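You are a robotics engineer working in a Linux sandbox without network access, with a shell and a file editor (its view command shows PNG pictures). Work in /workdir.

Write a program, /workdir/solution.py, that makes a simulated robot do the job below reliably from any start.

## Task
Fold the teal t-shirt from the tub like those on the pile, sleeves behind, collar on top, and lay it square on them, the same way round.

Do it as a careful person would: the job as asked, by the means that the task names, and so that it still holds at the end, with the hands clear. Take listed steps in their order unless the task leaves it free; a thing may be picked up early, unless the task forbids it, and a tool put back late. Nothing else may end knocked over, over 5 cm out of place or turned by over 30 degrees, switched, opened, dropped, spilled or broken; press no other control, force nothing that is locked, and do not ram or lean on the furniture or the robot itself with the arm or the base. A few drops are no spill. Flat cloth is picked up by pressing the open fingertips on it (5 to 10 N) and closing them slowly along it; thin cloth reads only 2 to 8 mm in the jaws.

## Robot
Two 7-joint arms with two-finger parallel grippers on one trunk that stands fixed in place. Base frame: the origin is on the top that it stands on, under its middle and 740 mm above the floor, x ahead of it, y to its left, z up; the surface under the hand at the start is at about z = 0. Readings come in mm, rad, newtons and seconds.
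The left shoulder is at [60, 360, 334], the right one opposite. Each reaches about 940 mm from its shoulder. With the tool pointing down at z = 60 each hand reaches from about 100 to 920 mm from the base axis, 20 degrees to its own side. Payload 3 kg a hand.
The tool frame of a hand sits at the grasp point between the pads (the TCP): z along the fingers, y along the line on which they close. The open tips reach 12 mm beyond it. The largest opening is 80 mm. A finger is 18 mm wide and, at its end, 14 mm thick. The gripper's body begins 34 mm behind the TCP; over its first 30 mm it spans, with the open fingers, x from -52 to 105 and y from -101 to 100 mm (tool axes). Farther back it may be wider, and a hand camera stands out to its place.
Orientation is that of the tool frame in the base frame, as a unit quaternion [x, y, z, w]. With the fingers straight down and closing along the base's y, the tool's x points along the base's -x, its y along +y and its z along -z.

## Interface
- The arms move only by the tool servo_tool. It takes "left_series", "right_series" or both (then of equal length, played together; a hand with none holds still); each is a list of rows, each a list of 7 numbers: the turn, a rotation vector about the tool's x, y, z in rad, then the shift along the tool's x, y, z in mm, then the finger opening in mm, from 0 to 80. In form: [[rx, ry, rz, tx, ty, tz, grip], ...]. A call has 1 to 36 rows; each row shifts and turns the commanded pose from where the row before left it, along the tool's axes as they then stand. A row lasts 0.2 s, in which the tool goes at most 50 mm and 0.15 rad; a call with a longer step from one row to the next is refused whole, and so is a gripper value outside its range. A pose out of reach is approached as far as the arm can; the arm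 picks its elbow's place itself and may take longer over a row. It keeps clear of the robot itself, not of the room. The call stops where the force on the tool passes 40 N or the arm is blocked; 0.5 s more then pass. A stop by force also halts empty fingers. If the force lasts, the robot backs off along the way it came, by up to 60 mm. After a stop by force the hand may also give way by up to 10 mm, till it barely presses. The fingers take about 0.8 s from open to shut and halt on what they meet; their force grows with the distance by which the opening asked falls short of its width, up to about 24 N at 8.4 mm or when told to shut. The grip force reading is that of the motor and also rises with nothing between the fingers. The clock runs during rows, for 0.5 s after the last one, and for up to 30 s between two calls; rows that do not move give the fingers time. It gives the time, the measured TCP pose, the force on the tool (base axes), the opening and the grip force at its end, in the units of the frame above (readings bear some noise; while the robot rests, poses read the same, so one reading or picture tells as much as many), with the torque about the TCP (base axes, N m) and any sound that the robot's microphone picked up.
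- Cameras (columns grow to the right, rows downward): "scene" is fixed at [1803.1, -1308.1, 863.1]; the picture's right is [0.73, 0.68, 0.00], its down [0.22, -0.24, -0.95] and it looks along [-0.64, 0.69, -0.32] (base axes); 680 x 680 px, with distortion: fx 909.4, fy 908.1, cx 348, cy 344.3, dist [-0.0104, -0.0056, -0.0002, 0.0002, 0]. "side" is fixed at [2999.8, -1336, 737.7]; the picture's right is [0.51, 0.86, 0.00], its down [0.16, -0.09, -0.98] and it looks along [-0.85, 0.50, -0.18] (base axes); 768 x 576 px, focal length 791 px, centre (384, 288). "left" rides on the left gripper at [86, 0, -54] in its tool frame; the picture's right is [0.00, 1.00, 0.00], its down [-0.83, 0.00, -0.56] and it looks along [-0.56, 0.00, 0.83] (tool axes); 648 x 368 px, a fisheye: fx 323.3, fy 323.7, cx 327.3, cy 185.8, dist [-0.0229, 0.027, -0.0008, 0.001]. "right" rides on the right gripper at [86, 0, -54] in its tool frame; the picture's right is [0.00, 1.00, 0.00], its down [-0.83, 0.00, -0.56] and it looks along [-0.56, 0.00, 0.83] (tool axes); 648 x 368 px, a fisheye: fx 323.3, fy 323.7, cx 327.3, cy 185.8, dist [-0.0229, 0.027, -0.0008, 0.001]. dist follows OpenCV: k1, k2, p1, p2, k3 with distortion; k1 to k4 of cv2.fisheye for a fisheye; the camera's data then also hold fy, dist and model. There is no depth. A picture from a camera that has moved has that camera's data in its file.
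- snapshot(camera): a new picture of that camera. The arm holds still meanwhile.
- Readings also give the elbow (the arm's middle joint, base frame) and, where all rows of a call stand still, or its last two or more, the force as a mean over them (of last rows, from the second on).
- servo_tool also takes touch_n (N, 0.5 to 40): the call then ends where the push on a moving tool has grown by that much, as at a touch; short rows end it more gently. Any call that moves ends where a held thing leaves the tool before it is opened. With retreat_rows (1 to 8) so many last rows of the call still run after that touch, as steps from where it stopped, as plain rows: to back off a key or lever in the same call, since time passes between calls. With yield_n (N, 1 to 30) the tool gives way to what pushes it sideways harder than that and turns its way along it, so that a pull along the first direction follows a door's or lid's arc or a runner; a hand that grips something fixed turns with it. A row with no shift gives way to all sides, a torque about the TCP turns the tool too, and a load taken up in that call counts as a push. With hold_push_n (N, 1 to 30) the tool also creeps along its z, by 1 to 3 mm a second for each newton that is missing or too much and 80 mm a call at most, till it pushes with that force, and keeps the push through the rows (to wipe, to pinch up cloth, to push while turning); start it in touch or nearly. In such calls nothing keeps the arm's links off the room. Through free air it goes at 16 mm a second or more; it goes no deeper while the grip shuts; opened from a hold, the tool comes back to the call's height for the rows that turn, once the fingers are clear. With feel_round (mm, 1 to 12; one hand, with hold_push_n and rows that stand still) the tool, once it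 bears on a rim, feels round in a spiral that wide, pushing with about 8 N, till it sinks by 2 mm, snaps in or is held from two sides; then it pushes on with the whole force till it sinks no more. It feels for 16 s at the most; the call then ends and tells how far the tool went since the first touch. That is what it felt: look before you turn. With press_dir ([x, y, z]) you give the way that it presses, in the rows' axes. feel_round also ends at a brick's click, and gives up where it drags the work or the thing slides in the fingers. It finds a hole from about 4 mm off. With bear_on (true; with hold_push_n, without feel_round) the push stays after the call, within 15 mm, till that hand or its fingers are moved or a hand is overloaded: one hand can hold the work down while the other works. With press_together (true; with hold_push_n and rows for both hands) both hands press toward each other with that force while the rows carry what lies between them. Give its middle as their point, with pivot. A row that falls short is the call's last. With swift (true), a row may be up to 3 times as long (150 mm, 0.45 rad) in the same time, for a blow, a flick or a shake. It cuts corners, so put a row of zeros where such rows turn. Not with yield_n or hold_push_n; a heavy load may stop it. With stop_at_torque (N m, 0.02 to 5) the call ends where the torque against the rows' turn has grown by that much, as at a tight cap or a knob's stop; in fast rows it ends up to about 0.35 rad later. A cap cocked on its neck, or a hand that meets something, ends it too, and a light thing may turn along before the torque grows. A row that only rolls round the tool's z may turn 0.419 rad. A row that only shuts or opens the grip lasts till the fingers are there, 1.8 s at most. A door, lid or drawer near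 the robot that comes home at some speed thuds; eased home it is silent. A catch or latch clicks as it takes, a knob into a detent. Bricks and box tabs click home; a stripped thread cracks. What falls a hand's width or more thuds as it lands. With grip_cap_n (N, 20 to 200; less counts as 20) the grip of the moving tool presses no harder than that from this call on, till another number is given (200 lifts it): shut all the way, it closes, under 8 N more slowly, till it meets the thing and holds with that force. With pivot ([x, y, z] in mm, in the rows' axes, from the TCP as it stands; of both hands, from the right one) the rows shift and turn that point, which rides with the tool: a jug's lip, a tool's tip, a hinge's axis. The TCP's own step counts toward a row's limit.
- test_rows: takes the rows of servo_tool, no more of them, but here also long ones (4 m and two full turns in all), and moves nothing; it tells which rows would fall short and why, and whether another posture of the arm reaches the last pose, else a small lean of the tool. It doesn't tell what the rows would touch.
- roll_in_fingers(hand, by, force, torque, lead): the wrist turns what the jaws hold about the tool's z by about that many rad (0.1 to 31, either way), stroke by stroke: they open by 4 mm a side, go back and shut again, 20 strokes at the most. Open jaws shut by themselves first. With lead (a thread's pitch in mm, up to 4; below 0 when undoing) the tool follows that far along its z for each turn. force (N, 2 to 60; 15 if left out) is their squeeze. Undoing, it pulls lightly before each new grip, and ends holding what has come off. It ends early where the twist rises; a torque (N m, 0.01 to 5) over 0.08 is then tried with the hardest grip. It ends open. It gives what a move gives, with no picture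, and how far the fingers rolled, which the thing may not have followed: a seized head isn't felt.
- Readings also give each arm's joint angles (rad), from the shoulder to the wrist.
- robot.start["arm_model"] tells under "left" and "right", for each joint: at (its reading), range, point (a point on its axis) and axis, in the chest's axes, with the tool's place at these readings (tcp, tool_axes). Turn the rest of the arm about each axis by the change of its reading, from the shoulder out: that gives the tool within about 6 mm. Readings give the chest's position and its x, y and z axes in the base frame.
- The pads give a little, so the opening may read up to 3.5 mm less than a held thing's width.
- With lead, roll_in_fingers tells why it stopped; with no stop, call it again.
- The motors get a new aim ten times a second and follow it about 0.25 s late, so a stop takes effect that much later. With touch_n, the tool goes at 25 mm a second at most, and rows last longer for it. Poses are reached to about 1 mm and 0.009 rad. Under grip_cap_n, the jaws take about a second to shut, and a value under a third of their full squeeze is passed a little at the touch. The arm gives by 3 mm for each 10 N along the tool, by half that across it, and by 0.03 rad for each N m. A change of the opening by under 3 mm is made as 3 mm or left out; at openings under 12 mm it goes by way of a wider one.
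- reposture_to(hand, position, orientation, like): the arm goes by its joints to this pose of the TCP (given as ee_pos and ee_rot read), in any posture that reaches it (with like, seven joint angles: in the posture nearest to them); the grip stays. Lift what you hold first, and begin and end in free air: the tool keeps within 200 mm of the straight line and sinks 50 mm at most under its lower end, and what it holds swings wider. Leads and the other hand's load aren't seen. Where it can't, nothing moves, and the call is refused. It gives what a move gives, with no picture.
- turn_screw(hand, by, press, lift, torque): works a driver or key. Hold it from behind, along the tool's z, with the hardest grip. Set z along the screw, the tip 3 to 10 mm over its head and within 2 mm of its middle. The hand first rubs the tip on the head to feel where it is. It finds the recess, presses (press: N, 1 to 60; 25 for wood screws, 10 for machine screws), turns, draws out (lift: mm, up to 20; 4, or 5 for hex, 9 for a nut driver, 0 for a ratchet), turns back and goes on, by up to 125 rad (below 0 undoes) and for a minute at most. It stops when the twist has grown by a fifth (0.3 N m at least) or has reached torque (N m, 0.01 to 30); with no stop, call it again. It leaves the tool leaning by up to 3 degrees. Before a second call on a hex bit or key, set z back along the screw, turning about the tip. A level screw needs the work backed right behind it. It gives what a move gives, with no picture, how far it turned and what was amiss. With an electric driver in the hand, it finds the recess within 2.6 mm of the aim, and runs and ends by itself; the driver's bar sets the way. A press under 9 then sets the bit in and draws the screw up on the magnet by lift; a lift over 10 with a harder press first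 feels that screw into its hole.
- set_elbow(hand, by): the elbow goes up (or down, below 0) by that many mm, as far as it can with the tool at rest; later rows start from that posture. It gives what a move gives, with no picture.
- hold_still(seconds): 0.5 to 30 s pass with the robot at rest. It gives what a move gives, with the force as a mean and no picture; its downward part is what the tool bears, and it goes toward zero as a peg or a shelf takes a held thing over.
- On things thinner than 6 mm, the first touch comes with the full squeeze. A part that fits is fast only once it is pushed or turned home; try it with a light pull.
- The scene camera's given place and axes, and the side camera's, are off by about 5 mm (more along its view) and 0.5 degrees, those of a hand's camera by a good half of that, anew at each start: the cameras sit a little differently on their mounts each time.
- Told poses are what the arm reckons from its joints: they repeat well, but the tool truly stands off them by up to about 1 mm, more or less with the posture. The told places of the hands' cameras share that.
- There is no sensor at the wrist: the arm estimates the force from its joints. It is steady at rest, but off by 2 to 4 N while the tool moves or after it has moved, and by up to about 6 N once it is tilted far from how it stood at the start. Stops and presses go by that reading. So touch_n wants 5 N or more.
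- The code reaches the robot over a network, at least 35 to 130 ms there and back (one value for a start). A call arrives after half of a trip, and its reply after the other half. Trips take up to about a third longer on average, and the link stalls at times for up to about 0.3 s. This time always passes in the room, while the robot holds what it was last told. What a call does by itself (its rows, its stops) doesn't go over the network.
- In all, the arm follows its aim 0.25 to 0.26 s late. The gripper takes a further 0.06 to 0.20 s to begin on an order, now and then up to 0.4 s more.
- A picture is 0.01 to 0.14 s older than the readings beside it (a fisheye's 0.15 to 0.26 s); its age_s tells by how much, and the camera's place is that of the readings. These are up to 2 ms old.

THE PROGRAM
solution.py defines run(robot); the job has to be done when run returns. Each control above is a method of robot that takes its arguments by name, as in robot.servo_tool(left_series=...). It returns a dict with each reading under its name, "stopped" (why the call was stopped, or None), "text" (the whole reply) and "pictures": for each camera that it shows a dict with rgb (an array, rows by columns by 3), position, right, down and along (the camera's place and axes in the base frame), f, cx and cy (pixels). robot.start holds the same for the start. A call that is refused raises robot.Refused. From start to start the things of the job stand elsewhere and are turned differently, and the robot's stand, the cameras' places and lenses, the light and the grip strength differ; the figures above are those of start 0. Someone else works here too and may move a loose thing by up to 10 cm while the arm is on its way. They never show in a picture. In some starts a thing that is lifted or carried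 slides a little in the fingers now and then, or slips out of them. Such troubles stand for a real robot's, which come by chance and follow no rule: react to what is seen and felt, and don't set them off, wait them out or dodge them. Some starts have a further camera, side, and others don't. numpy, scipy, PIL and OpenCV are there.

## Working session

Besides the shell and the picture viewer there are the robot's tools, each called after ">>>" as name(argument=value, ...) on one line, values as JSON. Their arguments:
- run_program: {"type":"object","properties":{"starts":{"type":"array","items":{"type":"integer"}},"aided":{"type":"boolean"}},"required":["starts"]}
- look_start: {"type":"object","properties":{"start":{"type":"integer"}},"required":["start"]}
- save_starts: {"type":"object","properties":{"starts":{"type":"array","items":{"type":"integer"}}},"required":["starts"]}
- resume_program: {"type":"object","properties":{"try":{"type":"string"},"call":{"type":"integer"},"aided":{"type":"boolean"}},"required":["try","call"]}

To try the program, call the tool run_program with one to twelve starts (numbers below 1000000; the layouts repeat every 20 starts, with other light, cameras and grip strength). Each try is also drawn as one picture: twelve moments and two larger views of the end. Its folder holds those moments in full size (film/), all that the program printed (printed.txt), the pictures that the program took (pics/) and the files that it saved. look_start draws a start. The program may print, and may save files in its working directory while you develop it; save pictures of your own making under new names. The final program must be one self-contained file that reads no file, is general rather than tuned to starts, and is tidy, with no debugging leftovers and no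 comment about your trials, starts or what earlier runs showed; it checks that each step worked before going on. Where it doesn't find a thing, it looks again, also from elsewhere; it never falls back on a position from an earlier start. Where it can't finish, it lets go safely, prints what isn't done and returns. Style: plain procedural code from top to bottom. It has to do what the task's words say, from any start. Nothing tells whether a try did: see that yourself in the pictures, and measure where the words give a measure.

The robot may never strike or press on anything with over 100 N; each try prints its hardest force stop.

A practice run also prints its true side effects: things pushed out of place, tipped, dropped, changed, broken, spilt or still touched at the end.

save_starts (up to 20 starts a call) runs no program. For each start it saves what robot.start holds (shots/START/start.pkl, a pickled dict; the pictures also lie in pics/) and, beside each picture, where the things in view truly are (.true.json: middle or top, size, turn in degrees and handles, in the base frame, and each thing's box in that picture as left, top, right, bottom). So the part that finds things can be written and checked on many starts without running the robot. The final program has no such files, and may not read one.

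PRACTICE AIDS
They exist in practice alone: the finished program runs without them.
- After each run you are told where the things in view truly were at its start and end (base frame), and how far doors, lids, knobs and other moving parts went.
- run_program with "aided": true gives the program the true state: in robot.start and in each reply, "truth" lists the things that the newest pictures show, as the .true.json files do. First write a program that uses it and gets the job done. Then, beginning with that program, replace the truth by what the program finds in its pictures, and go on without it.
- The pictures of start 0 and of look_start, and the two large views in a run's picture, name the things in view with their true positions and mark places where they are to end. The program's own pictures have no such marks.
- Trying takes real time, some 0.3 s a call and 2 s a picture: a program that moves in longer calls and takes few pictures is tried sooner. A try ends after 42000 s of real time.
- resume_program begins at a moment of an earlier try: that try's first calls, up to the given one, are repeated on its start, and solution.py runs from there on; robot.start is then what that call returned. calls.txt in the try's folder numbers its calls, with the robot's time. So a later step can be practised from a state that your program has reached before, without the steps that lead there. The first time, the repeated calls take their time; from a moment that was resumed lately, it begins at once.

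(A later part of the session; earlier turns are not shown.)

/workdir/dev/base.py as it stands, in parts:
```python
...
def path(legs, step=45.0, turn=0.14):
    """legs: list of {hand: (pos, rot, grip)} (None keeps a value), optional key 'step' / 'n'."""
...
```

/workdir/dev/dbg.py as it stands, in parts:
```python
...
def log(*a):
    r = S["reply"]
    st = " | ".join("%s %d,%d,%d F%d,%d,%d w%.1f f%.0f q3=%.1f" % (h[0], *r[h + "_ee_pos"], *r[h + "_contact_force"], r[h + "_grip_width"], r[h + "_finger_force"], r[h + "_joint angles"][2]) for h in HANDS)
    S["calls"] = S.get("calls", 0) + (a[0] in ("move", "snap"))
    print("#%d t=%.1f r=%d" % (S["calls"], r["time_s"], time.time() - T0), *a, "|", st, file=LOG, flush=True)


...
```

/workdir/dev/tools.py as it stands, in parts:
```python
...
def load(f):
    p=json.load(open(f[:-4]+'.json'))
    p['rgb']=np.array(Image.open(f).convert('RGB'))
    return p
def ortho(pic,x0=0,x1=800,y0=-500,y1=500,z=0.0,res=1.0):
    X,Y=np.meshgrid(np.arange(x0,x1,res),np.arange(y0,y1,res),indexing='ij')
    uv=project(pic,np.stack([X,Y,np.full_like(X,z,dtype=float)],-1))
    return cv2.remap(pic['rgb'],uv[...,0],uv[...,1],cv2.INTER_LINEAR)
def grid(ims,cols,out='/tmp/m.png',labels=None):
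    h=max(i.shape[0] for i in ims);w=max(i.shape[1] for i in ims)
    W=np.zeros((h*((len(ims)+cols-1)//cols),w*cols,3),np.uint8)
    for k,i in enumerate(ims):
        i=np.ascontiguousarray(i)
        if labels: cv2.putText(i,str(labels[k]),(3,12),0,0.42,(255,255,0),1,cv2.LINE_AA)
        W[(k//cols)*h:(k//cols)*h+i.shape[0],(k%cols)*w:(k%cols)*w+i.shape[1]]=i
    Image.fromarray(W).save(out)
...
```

View /tmp/a.png

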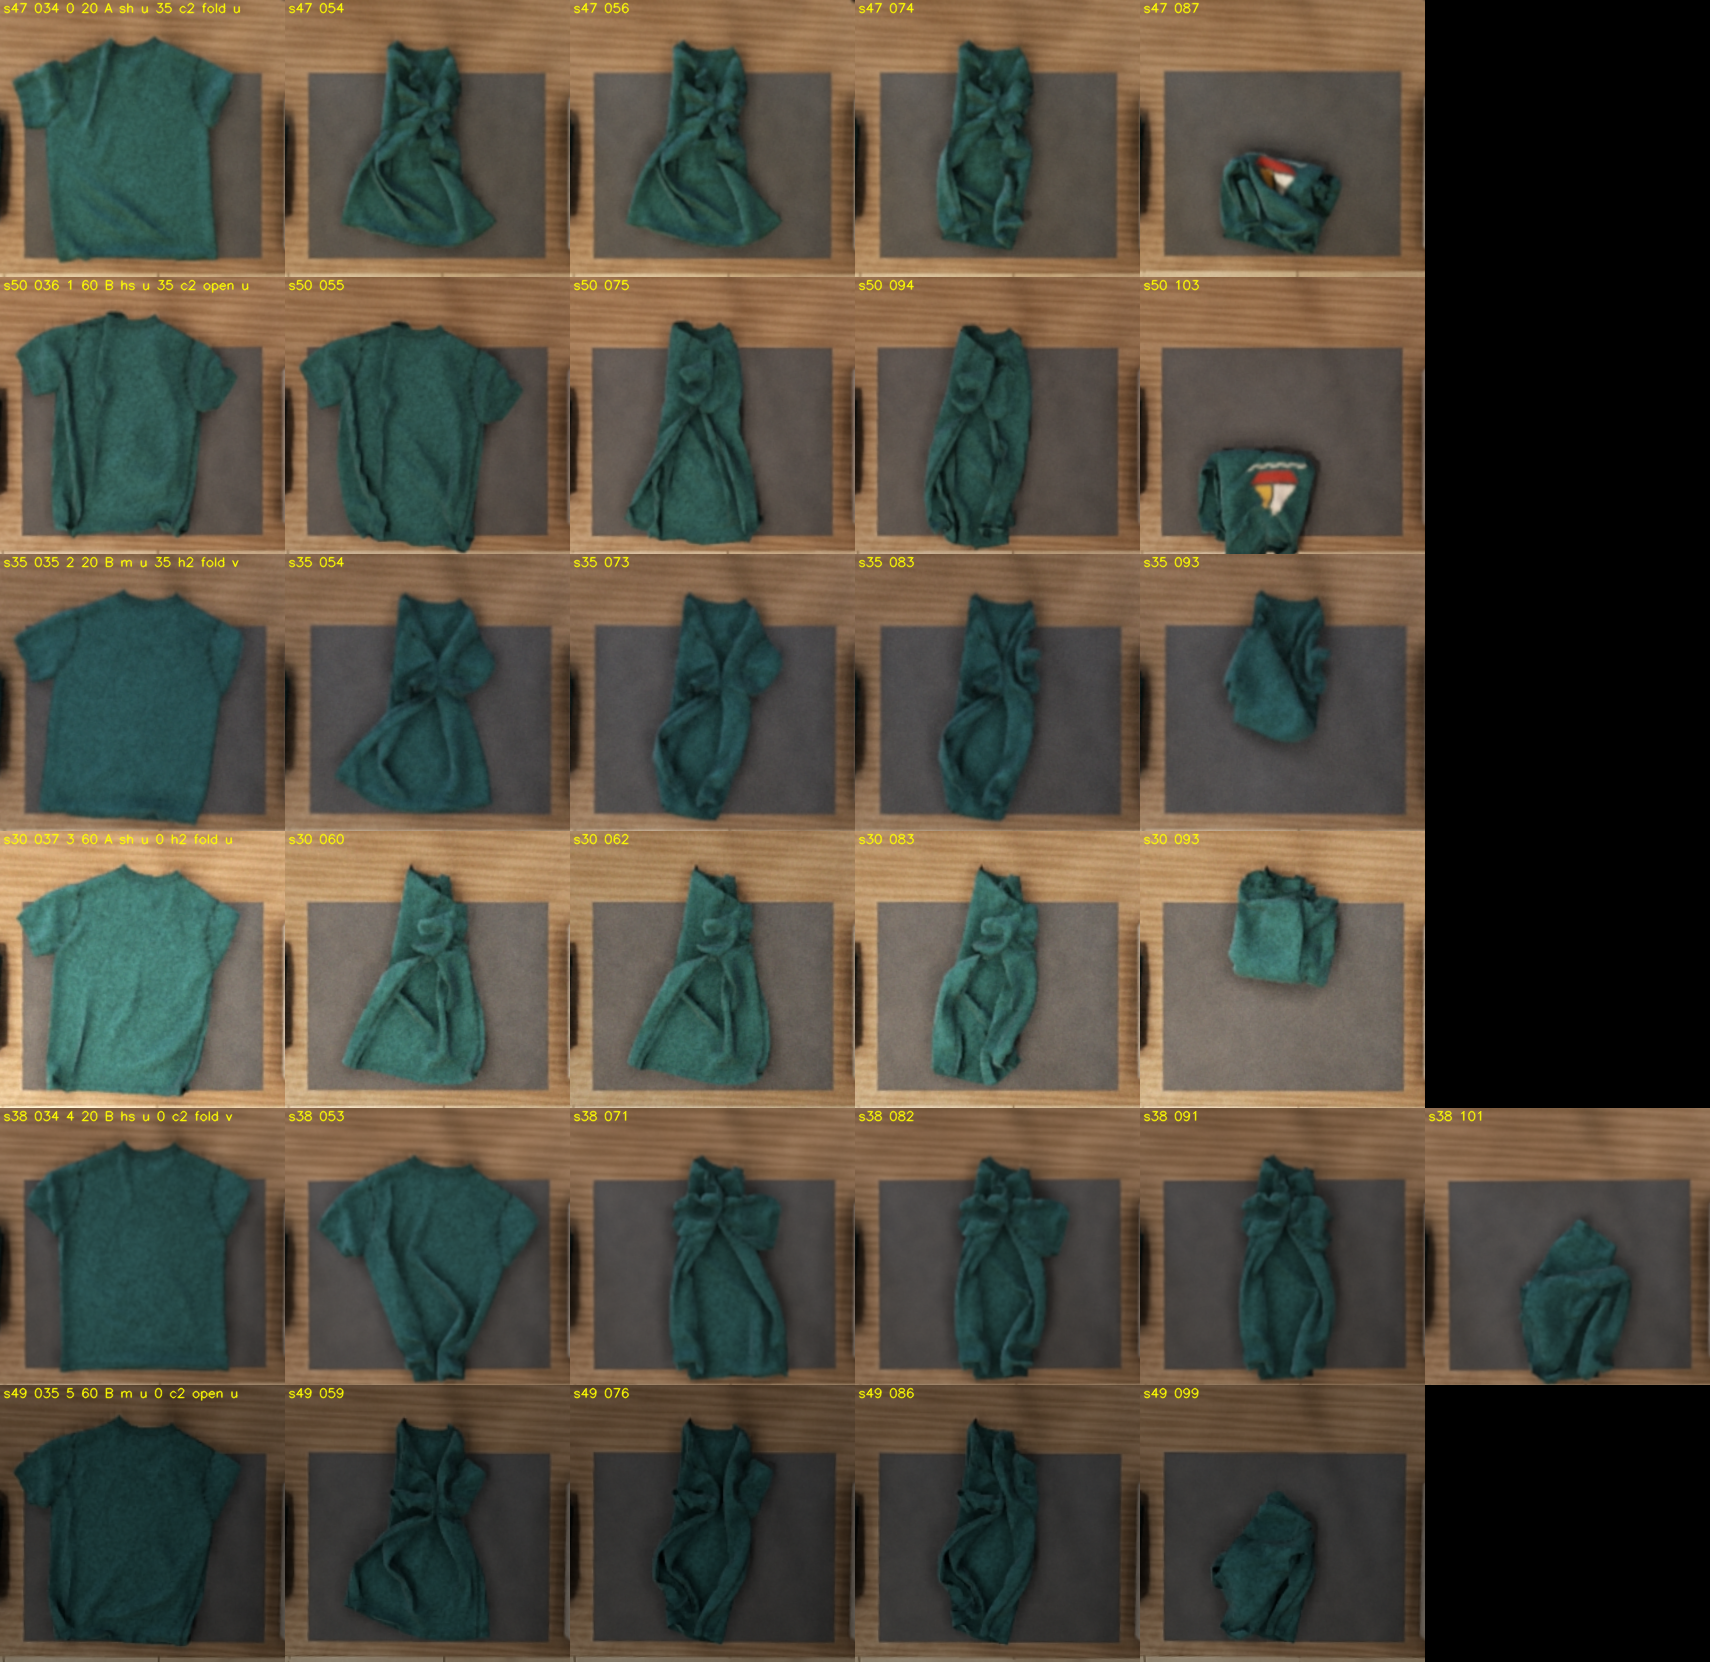

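View /tmp/m.png

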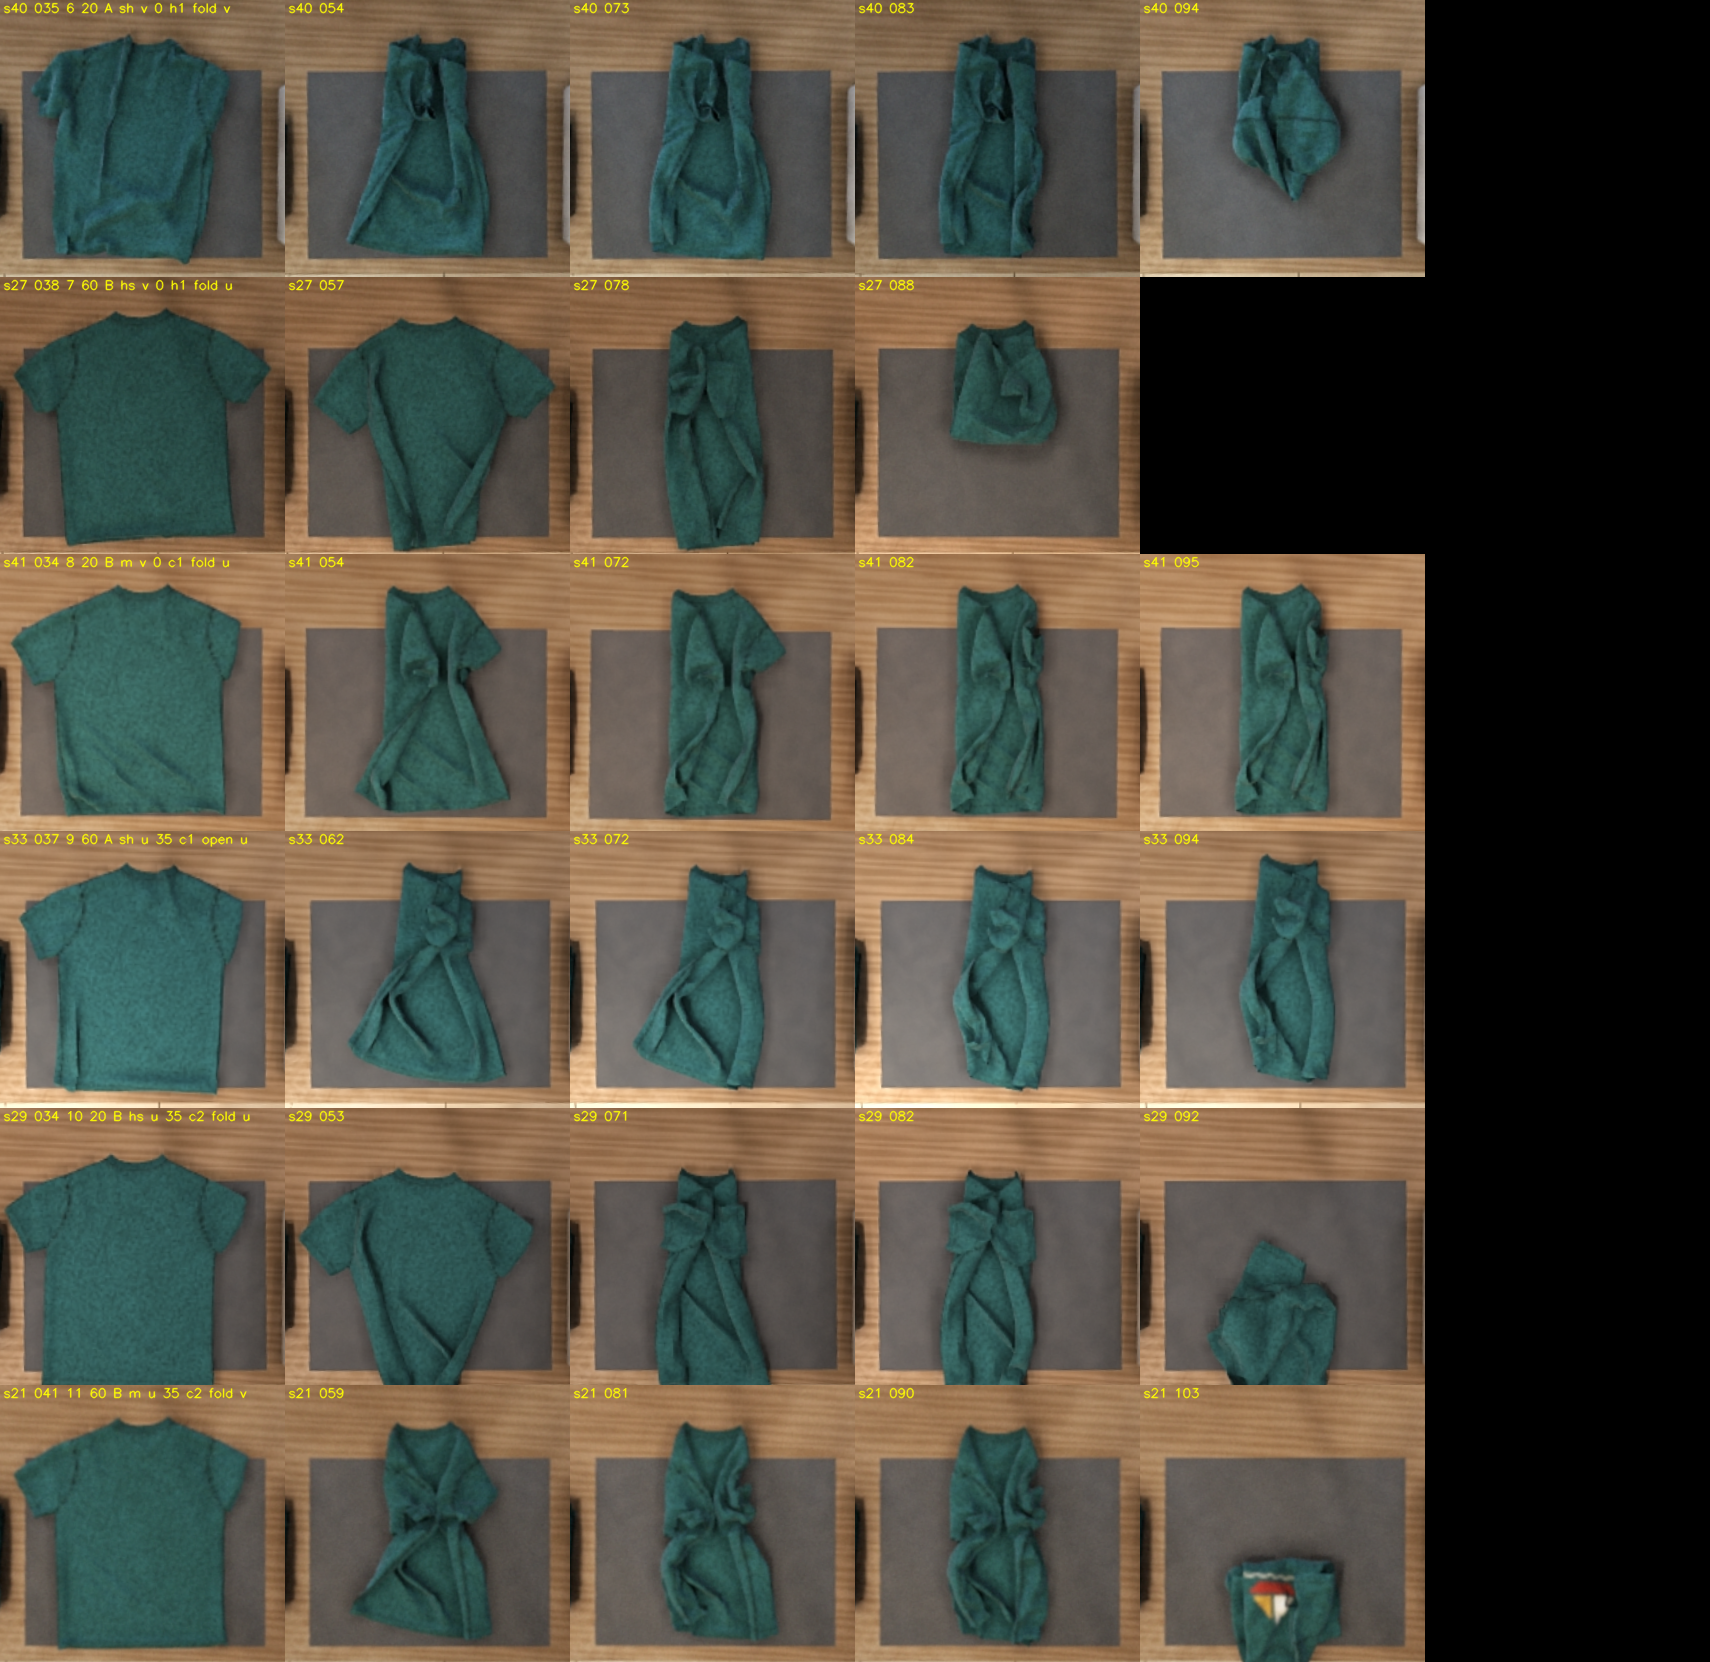

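```bash
cd /workdir && cat > /tmp/v.py <<'E'
import sys; sys.path.insert(0,'/workdir/dev')
from tools import *
ims=[];lab=[]
for s in (50,21,30,27):
    d=f'runs/009_start{s}'
    fs=sorted(glob.glob(d+'/pics/*_right.png'))[-3:]
    ims.append(ortho(load(fs[0]),340,730,-520,-130,z=55,res=1.3)); lab.append(s)
    ims.append(np.array(Image.open(fs[1]).convert('RGB'))[20:320,150:500]); lab.append('')
    for f in sorted(glob.glob(d+'/pics/*_scene.png'))[-2:]:
        p=load(f); c=np.array([480,0 if f==sorted(glob.glob(d+'/pics/*_scene.png'))[-2] else -325,200.])-p['position']
        z=c@p['along']; u=int(p['cx']+p['f']*(c@p['right'])/z); v=int(p['cy']+p['f']*(c@p['down'])/z); r=int(p['f']*230/z)
        ims.append(cv2.resize(np.pad(p['rgb'],((r,r),(r,r),(0,0)))[v:v+2*r,u:u+2*r],(300,300),interpolation=cv2.INTER_CUBIC)); lab.append('')
grid(ims,4,'/tmp/m.png',lab)
E
python3 /tmp/v.py
cat > dev/grips.py <<'E'
import sys,glob,re
for d in sorted(glob.glob(f'/workdir/runs/{sys.argv[1]}_*')):
    out=[];L=open(d+'/log.txt').read().split('\n'); hands=[]
    for l in L:
        if l.strip().startswith('pinch'): hands=[h[0] for h in ('left','right') if h in l]; out.append('|')
        if 'grip_cap_n' in l or 'left the' in l or 'SHORT' in l or 'passed' in l:
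            if 'left the' in l: out.append('SLIP'+l.split()[0]); continue
            if 'SHORT' in l: out.append('SHORT'+l.split()[0]); continue
            if 'passed' in l: out.append('FORCE'+l.split()[0])
            m={a:(w,f) for a,w,f in re.findall(r'\| ([lr]) \S+ F\S+ w(\S+) f(\S+)',l)}
            out.append(('' if 'hold_push' in l else '>')+','.join('%s/%s'%m[h] for h in hands))
    print(d.split('start')[-1],open(d+'/printed.txt').readline().strip()[8:14],''.join(out))
E
python3 dev/grips.py 009
```

```text
21 11 60  |7.4/8>5.0/27|4.2/10>4.2/9>3.6/27|2.4/27,2.8/27|4.0/27|2.4/27|6.4/3>5.6/4>4.2/27|2.6/27|3.2/27|2.8/28,6.8/8>2.8/28,6.4/4>2.8/27,4.8/26|4.8/27
27 7 60 B |8.1/6>6.3/11>7.0/5|3.7/22|2.6/23,3.3/23|3.3/23|2.2/23|5.5/3>4.1/23|3.3/23|3.3/23|6.3/19
29 10 20  |5.7/22|3.6/23|3.5/23,2.5/22|3.5/22|3.4/23SHORT#35|2.9/22|3.6/22|3.3/23|0.0/19,1.6/22|3.2/36
30 3 60 A |6.1/4>4.2/26|3.8/26|3.5/26,1.6/26|7.4/7>7.0/7>6.7/8|3.8/26|6.4/5>4.8/4>4.8/4|3.2/26|1.9/26,3.2/26|8.3/13>8.0/15
33 9 60 A |3.2/38|4.0/8>3.2/39|3.6/17,4.0/39|6.8/10>6.5/13>5.8/25|4.3/10>3.6/39|2.5/39|4.0/5>2.9/39|0.0/30|2.9/39
35 2 20 B |5.2/17|3.0/18|3.3/18,3.7/19|4.8/19|3.7/19|3.7/19|2.6/18|5.2/18|0.0/21,2.2/19|7.0/17
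38 4 20 B |4.9/16|3.9/17|3.8/16,3.9/17|4.2/16|3.6/16|3.1/16|3.8/17|4.0/17|3.9/16|0.0/21,1.6/17|3.6/17
40 6 20 A |4.6/24|3.8/21|3.8/23,2.7/21|9.5/22|4.2/22|3.8/41|3.0/20|3.8/22|2.7/22|3.4/22
41 8 20 B |4.2/24|2.9/24|2.6/24,3.2/24|4.2/23|3.5/24|2.6/24|1.9/19|3.8/24|0.0/12>0.0/5>0.0/6|0.3/0>0.0/1>0.0/0
47 0 20 A |4.2/22|3.5/22|3.5/22,2.6/22|5.3/22|3.7/22|4.0/23|2.2/22|3.7/42,0.0/0>4.2/22,0.0/10>4.2/23,0.0/25|7.0/22
49 5 60 B |4.2/26|3.6/26|3.6/26,3.6/26|8.5/12>8.3/9>7.4/18|4.3/26|2.9/26|2.9/26|3.5/26|0.0/19,3.9/6>0.0/20,3.5/5>0.0/20,2.7/26|2.7/4>2.1/26
50 1 60 B |3.8/39|3.8/14>3.2/39|2.6/39,2.6/39|2.6/39|3.5/39|3.2/39|4.2/9>3.5/39|4.8/6>3.2/38|2.9/39|2.6/39,2.6/39|7.0/26
```

View /tmp/m.png

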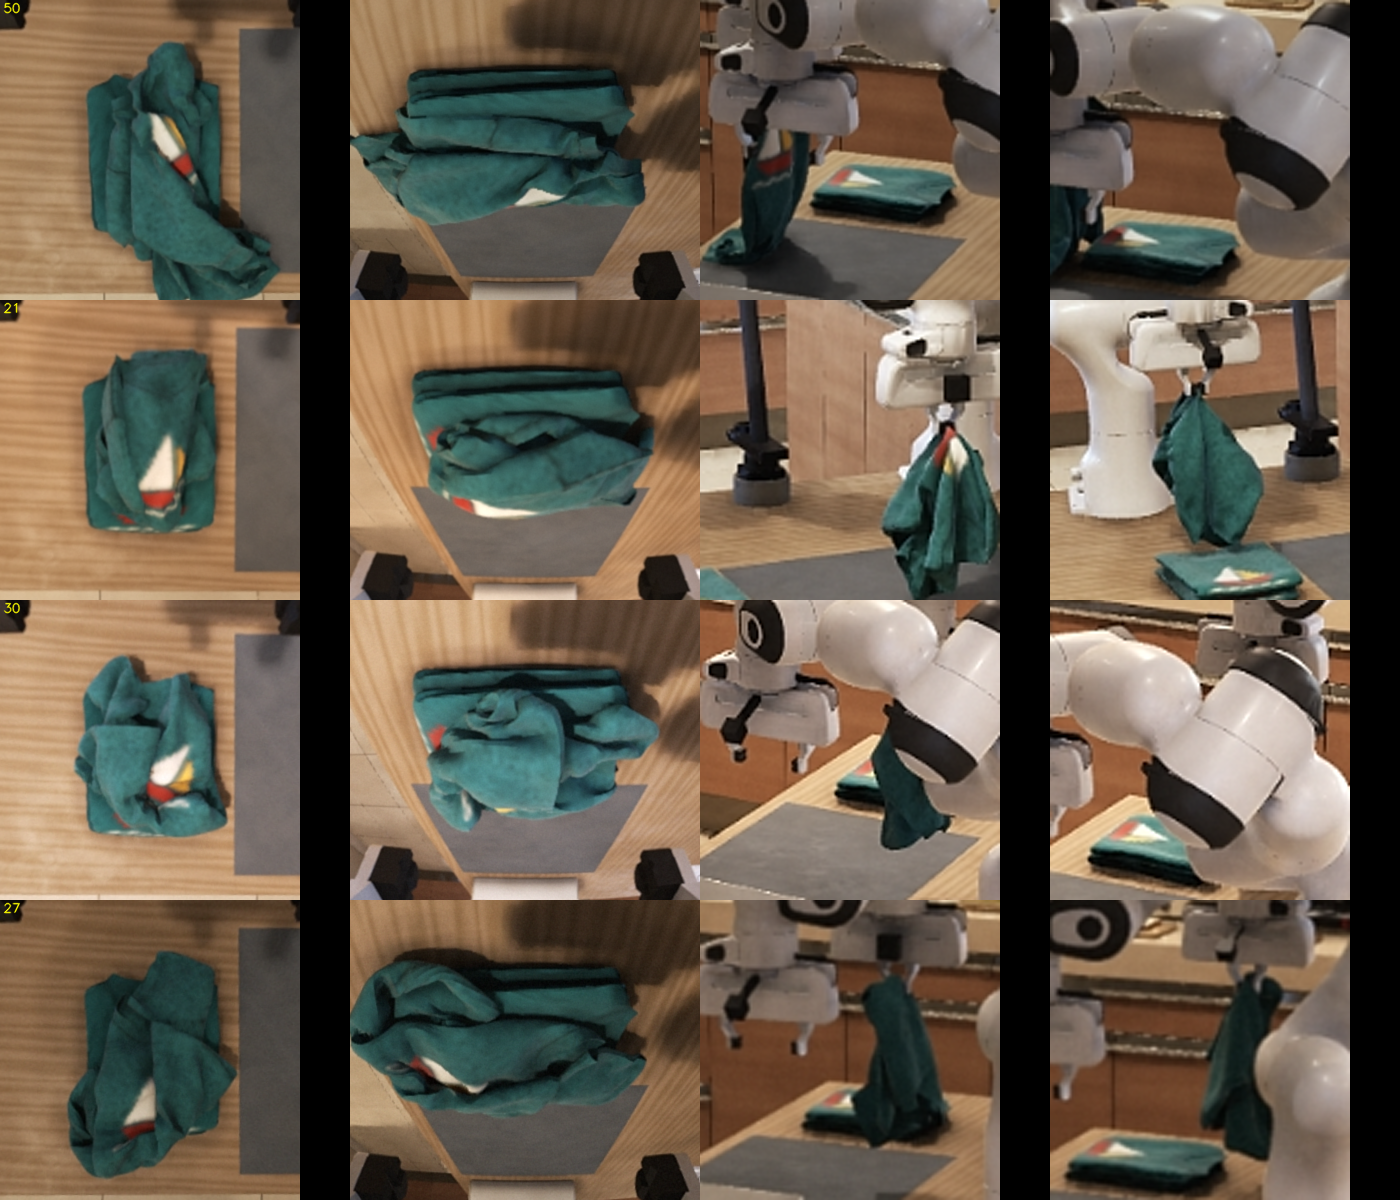

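```bash
cd /workdir
cat > solution.py <<'E'
import time
def run(robot):
    t=time.time(); time.sleep(15); print("wall %.0f..%.0f"%(t%10000,time.time()%10000))
E
```

```text
(no output)
```

>>> resume_program(try="008_start18", call=1)

```text
start 18: the program ran to its end; ended at 6 s after 0 calls; force stops 0; side effects: none; picture: runs/010_start18/film.png
truly, at the start (base frame, mm): teal t-shirt middle [483.0, 135.0, 31.0], its own corners (two of the hem, then the upper outer ends) [[481.0, 169.0, 8.0], [468.0, 146.0, 1.0], [385.0, 102.0, 1.0], [587.0, 133.0, 2.0]], the middle of its top edge [488.0, 87.0, 2.0], 21% lying open; white washing tub middle [543.0, 407.0, 35.0], turned 89.0 degrees; folded teal t-shirt middle [534.0, -325.0, 31.0], turned 91.0 degrees; folded teal t-shirt middle [535.0, -328.0, 10.0], turned 89.0 degrees; teaspoon cup middle [420.0, 470.0, -142.0], turned 90.0 degrees; cutlery caddy middle [530.0, 470.0, -145.0], turned 90.0 degrees; caddy handle middle [420.0, 200.0, -146.0], turned 90.0 degrees
truly, at the end (base frame, mm): teal t-shirt middle [483.0, 135.0, 31.0], its own corners (two of the hem, then the upper outer ends) [[481.0, 169.0, 8.0], [468.0, 146.0, 1.0], [385.0, 102.0, 1.0], [587.0, 133.0, 2.0]], the middle of its top edge [488.0, 87.0, 2.0], 21% lying open; folded teal t-shirt middle [534.0, -325.0, 31.0], turned 91.0 degrees
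wall 7867..7882
```

>>> resume_program(try="008_start18", call=1)

```text
start 18: the program ran to its end; ended at 6 s after 0 calls; force stops 0; side effects: none; picture: runs/011_start18/film.png
truly, at the start (base frame, mm): teal t-shirt middle [483.0, 135.0, 31.0], its own corners (two of the hem, then the upper outer ends) [[481.0, 169.0, 8.0], [468.0, 146.0, 1.0], [385.0, 102.0, 1.0], [587.0, 133.0, 2.0]], the middle of its top edge [488.0, 87.0, 2.0], 21% lying open; white washing tub middle [543.0, 407.0, 35.0], turned 89.0 degrees; folded teal t-shirt middle [534.0, -325.0, 31.0], turned 91.0 degrees; folded teal t-shirt middle [535.0, -328.0, 10.0], turned 89.0 degrees; teaspoon cup middle [420.0, 470.0, -142.0], turned 90.0 degrees; cutlery caddy middle [530.0, 470.0, -145.0], turned 90.0 degrees; caddy handle middle [420.0, 200.0, -146.0], turned 90.0 degrees
truly, at the end (base frame, mm): teal t-shirt middle [483.0, 135.0, 31.0], its own corners (two of the hem, then the upper outer ends) [[481.0, 169.0, 8.0], [468.0, 146.0, 1.0], [385.0, 102.0, 1.0], [587.0, 133.0, 2.0]], the middle of its top edge [488.0, 87.0, 2.0], 21% lying open; folded teal t-shirt middle [534.0, -325.0, 31.0], turned 91.0 degrees
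wall 8023..8038
```

```bash
cd /workdir; ls; ls dev runs; cat dev/lib.py
```

```text
dev
pics
runs
shots
solution.py
start0
dev:
base.py
chain.py
dbg.py
e1.py
e2.py
e3.py
e4.py
e5.py
e6.py
e7.py
grips.py
lib.py
lock
mk.sh
mock.py
mont.py
show.py
tools.py

runs:
002_start0
003_start0
004_start1
004_start11
004_start13
004_start15
005_start1
005_start10
005_start13
005_start15
005_start18
005_start21
005_start30
005_start33
005_start35
005_start38
005_start7
005_start9
006_start0
007_start0
007_start1
007_start10
007_start12
007_start13
007_start14
007_start15
007_start18
007_start20
007_start6
007_start7
007_start9
008_start0
008_start1
008_start10
008_start12
008_start13
008_start14
008_start15
008_start18
008_start20
008_start6
008_start7
008_start9
009_start21
009_start27
009_start29
009_start30
009_start33
009_start35
009_start38
009_start40
009_start41
009_start47
009_start49
009_start50
010_start18
011_start18
import numpy as np
import cv2
from scipy import ndimage
from scipy.spatial.transform import Rotation as Rot

HANDS = ("left", "right")
SIDE = {"left": 1, "right": -1}
SHOULDER = {"left": np.array([60.0, 360, 334]), "right": np.array([60.0, -360, 334])}
DOWN = Rot.from_quat([0, 1, 0, 0])
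UP = np.array([0.0, 0, 1])
CAMERA_AT = np.array([86.0, 0, -54])
CAMERA_TILT = 34.3
# Points on the gripper's body and camera, in tool axes.
BODY = np.array([[x, y, -34.0] for x in (-52, 0, 45) for y in (-100, -50, 0, 50, 100)]
                + [[x, y, z] for x, z in ((75, -34.0), (105, -34.0), (105, -64.0)) for y in (-30, 0, 30)])
WRIST_NEAR, WRIST_FAR = 255, 692
RES = 2.0
GRID_X, GRID_Y = np.arange(80, 860, RES), np.arange(-760, 860, RES)
GRID = np.stack(np.meshgrid(GRID_X, GRID_Y, indexing="ij"), -1)

S = {"boxes": []}


class Trouble(Exception):
    """A step did not work."""


# ---------------------------------------------------------------- geometry

def unit(v):
    return np.asarray(v, float) / (np.linalg.norm(v) + 1e-9)


def across(v):
    """The direction a quarter turn to the left of v."""
    return np.array([-v[1], v[0]])


def heading(v):
    return np.degrees(np.arctan2(v[1], v[0]))


def upright(yaw):
    """Fingers down, closing along heading yaw + 90, with the camera at heading yaw + 180."""
    return Rot.from_euler("z", yaw, degrees=True) * DOWN


def pitched(yaw, pitch):
    """Upright, with the fingertips swung toward the camera's side."""
    return upright(yaw) * Rot.from_euler("y", pitch, degrees=True)


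def strain(hand, pos, rots):
    """How far each orientation is from being easy to reach and clear of the table and the things on it (mm)."""
    m = rots.as_matrix().reshape(-1, 3, 3)
    axis = m[:, :, 2]
    to_shoulder = SHOULDER[hand] - (pos - 207 * axis)
    along = (to_shoulder * axis).sum(1)
    wrist = np.hypot(along, np.linalg.norm(to_shoulder - along[:, None] * axis, axis=1) - 88)
    cost = np.maximum(WRIST_NEAR - wrist, 0) + np.maximum(wrist - WRIST_FAR, 0) * 2
    points = pos + np.einsum("nij,kj->nki", m, BODY)
    cost += 3 * np.maximum(16 - points[..., 2], 0).max(1)
    for low, high, top in S["boxes"]:
        depth = np.minimum((points[..., :2] - low).min(-1), (high - points[..., :2]).min(-1))
        cost += 3 * np.maximum(np.minimum(depth + 15, top + 10 - points[..., 2]), 0).max(1)
    return cost


def lean(places, level=False):
    """The least leaning orientations that suit {hand: (position, yaw)}, and their strain.

    Hands that are close together lean alike; level keeps both fingertips equally high."""
    if len(places) == 2 and np.linalg.norm(np.subtract(places["left"][0], places["right"][0])) > 380:
        each = [lean({hand: place}, level) for hand, place in places.items()]
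        return each[0][0] | each[1][0], each[0][1] + each[1][1]
    steps = np.arange(-40, 41, 4.0)
    pitch, roll = (a.ravel() for a in np.meshgrid(steps, [0.0] if level else steps))
    first_yaw = next(iter(places.values()))[1]
    tilts = Rot.from_rotvec(upright(first_yaw).apply(np.c_[roll, pitch, 0 * roll]), degrees=True)
    rots = {hand: tilts * upright(yaw) for hand, (_, yaw) in places.items()}
    cost = 0.01 * (pitch ** 2 + roll ** 2) + sum(strain(hand, np.asarray(pos, float), rots[hand]) for hand, (pos, _) in places.items())
    best = int(np.argmin(cost))
    return {hand: rots[hand][best] for hand in places}, cost[best]


def yaw_of(hand, rot):
    """The yaw of an orientation without its lean, within the half turn either side of the hand's usual one."""
    q = (rot * DOWN.inv()).as_quat()
    usual = -70 * SIDE[hand]
    return (np.degrees(2 * np.arctan2(q[2], q[3])) - usual + 180) % 360 - 180 + usual


def between(hand, first, last, count):
    """count + 1 orientations from first to last, turning the way round that the wrist allows."""
    yaws = [yaw_of(hand, rot) for rot in (first, last)]
    tilts = [(rot * upright(yaw).inv()).as_rotvec() for rot, yaw in zip((first, last), yaws)]
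    return Rot.from_rotvec(np.linspace(*tilts, count + 1)) * upright(np.linspace(*yaws, count + 1)[:, None])


def wrist_turn(hand, pos, yaw):
    """How far the wrist is turned from the middle of its range (degrees; the range is 164 either way)."""
    return abs(yaw - heading(np.asarray(pos[:2]) - SHOULDER[hand][:2]) + 45 * SIDE[hand])


# ---------------------------------------------------------------- moving

def note(reply):
    S["reply"] = reply
    for hand in HANDS:
        S[hand] = (np.array(reply[hand + "_ee_pos"], float), Rot.from_quat(reply[hand + "_ee_rot"]))
    return reply


def send(tracks, **options):
    """Plays lists of (position, orientation, opening); tells whether the hands got to their ends."""
    rows = {}
    for hand, track in tracks.items():
        pos, rot = S[hand]
        rows[hand] = []
        for to_pos, to_rot, grip in track:
            turn, shift = (rot.inv() * to_rot).as_rotvec(), rot.inv().apply(to_pos - pos)
            rows[hand].append([*map(float, turn), *map(float, shift), float(grip)])
            pos, rot = to_pos, to_rot
        S["grip"][hand] = track[-1][2]
    for i in range(0, len(track), 36):
        reply = note(S["robot"].servo_tool(**{h + "_series": r[i:i + 36] for h, r in rows.items()}, **options))
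        short = any("out of reach" in key for key in reply)
        log("move", len(track), options, "SHORT" if short else "", (reply["stopped"] or "")[11:70])
        if reply["stopped"] or short:
            return False
    return True


def go(*legs, step=47.0, turn=0.14, **options):
    """Each leg maps hands to (position, yaw or orientation, opening), None keeping a value; "step" limits a row's length."""
    hands = [h for h in HANDS if any(h in leg for leg in legs)]
    turn *= 3 if options.get("swift") else 1
    now = {h: (*S[h], S["grip"][h]) for h in hands}
    tracks = {h: [] for h in hands}
    for leg in legs:
        goal, loose, count = {}, {}, leg.get("rows", 1)
        for h in hands:
            pos, aim, grip = (*leg.get(h, ()), None, None, None)[:3]
            goal[h] = [now[h][0] if pos is None else np.array(pos, float), aim if isinstance(aim, Rot) else now[h][1], now[h][2] if grip is None else grip]
            if not isinstance(aim, Rot) and (pos is not None or aim is not None):
                loose[h] = (goal[h][0], yaw_of(h, now[h][1]) if aim is None else aim)
        for h, rot in (lean(loose)[0] if loose else {}).items():
            goal[h][1] = rot
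        for h in hands:
            rots = between(h, now[h][1], goal[h][1], 12)
            count = max(count, np.linalg.norm(goal[h][0] - now[h][0]) / leg.get("step", step), 12 * (rots[:-1].inv() * rots[1:]).magnitude().max() / turn)
        count = int(np.ceil(count))
        for h in hands:
            rots = between(h, now[h][1], goal[h][1], count)
            tracks[h] += [(pos, rots[k], goal[h][2]) for k, pos in enumerate(np.linspace(now[h][0], goal[h][0], count + 1)) if k]
        now = goal
    return send(tracks, **options)


# ---------------------------------------------------------------- seeing

def project(pic, points):
    d = points - np.asarray(pic["position"], float)
    x, y, z = (d @ np.asarray(pic[k], float) for k in ("right", "down", "along"))
    k = pic["dist"]
    r = np.hypot(x, y) + 1e-9
    a = np.arctan2(r, z)
    s = a * (1 + k[0] * a ** 2 + k[1] * a ** 4 + k[2] * a ** 6 + k[3] * a ** 8) / r
    return np.stack([pic["cx"] + pic["f"] * x * s, pic["cy"] + pic["fy"] * y * s], -1).astype(np.float32)


def top_view(pic, z):
    """The picture as a map of the level z on GRID, and where the map is valid."""
    uv = project(pic, np.dstack([GRID, np.full(GRID.shape[:2], z)]))
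    clear = np.full(pic["rgb"].shape[:2], 255, np.uint8)
    clear[255:, :235] = clear[255:, 420:] = 0
    view = cv2.remap(pic["rgb"], uv[..., 0], uv[..., 1], cv2.INTER_LINEAR)
    return view, cv2.remap(clear, uv[..., 0], uv[..., 1], cv2.INTER_NEAREST) > 0


def teal(view):
    r, g, b = np.moveaxis(cv2.GaussianBlur(view.astype(np.float32), (0, 0), 0.8), -1, 0)
    return ((g - r) / (r + g + b + 15) > 0.05) & (b < 1.3 * g)


def blobs(mask, least=3000):
    """The mask's filled patches of at least that many mm², largest first."""
    mask = ndimage.binary_opening(ndimage.binary_fill_holes(ndimage.binary_closing(mask, iterations=2)))
    labels, count = ndimage.label(mask)
    areas = ndimage.sum_labels(mask, labels, range(1, count + 1)) * RES ** 2
    return [labels == i + 1 for i in np.argsort(-areas) if areas[i] > least]


def camera_pose(hand, eye):
    rot = pitched(180, CAMERA_TILT - 10)
    return np.asarray(eye, float) - rot.apply(CAMERA_AT), rot


def snapshot(hand):
    reply = S["robot"].snapshot(camera=hand)
    log_truth(reply)
    return reply["pictures"][hand]
```

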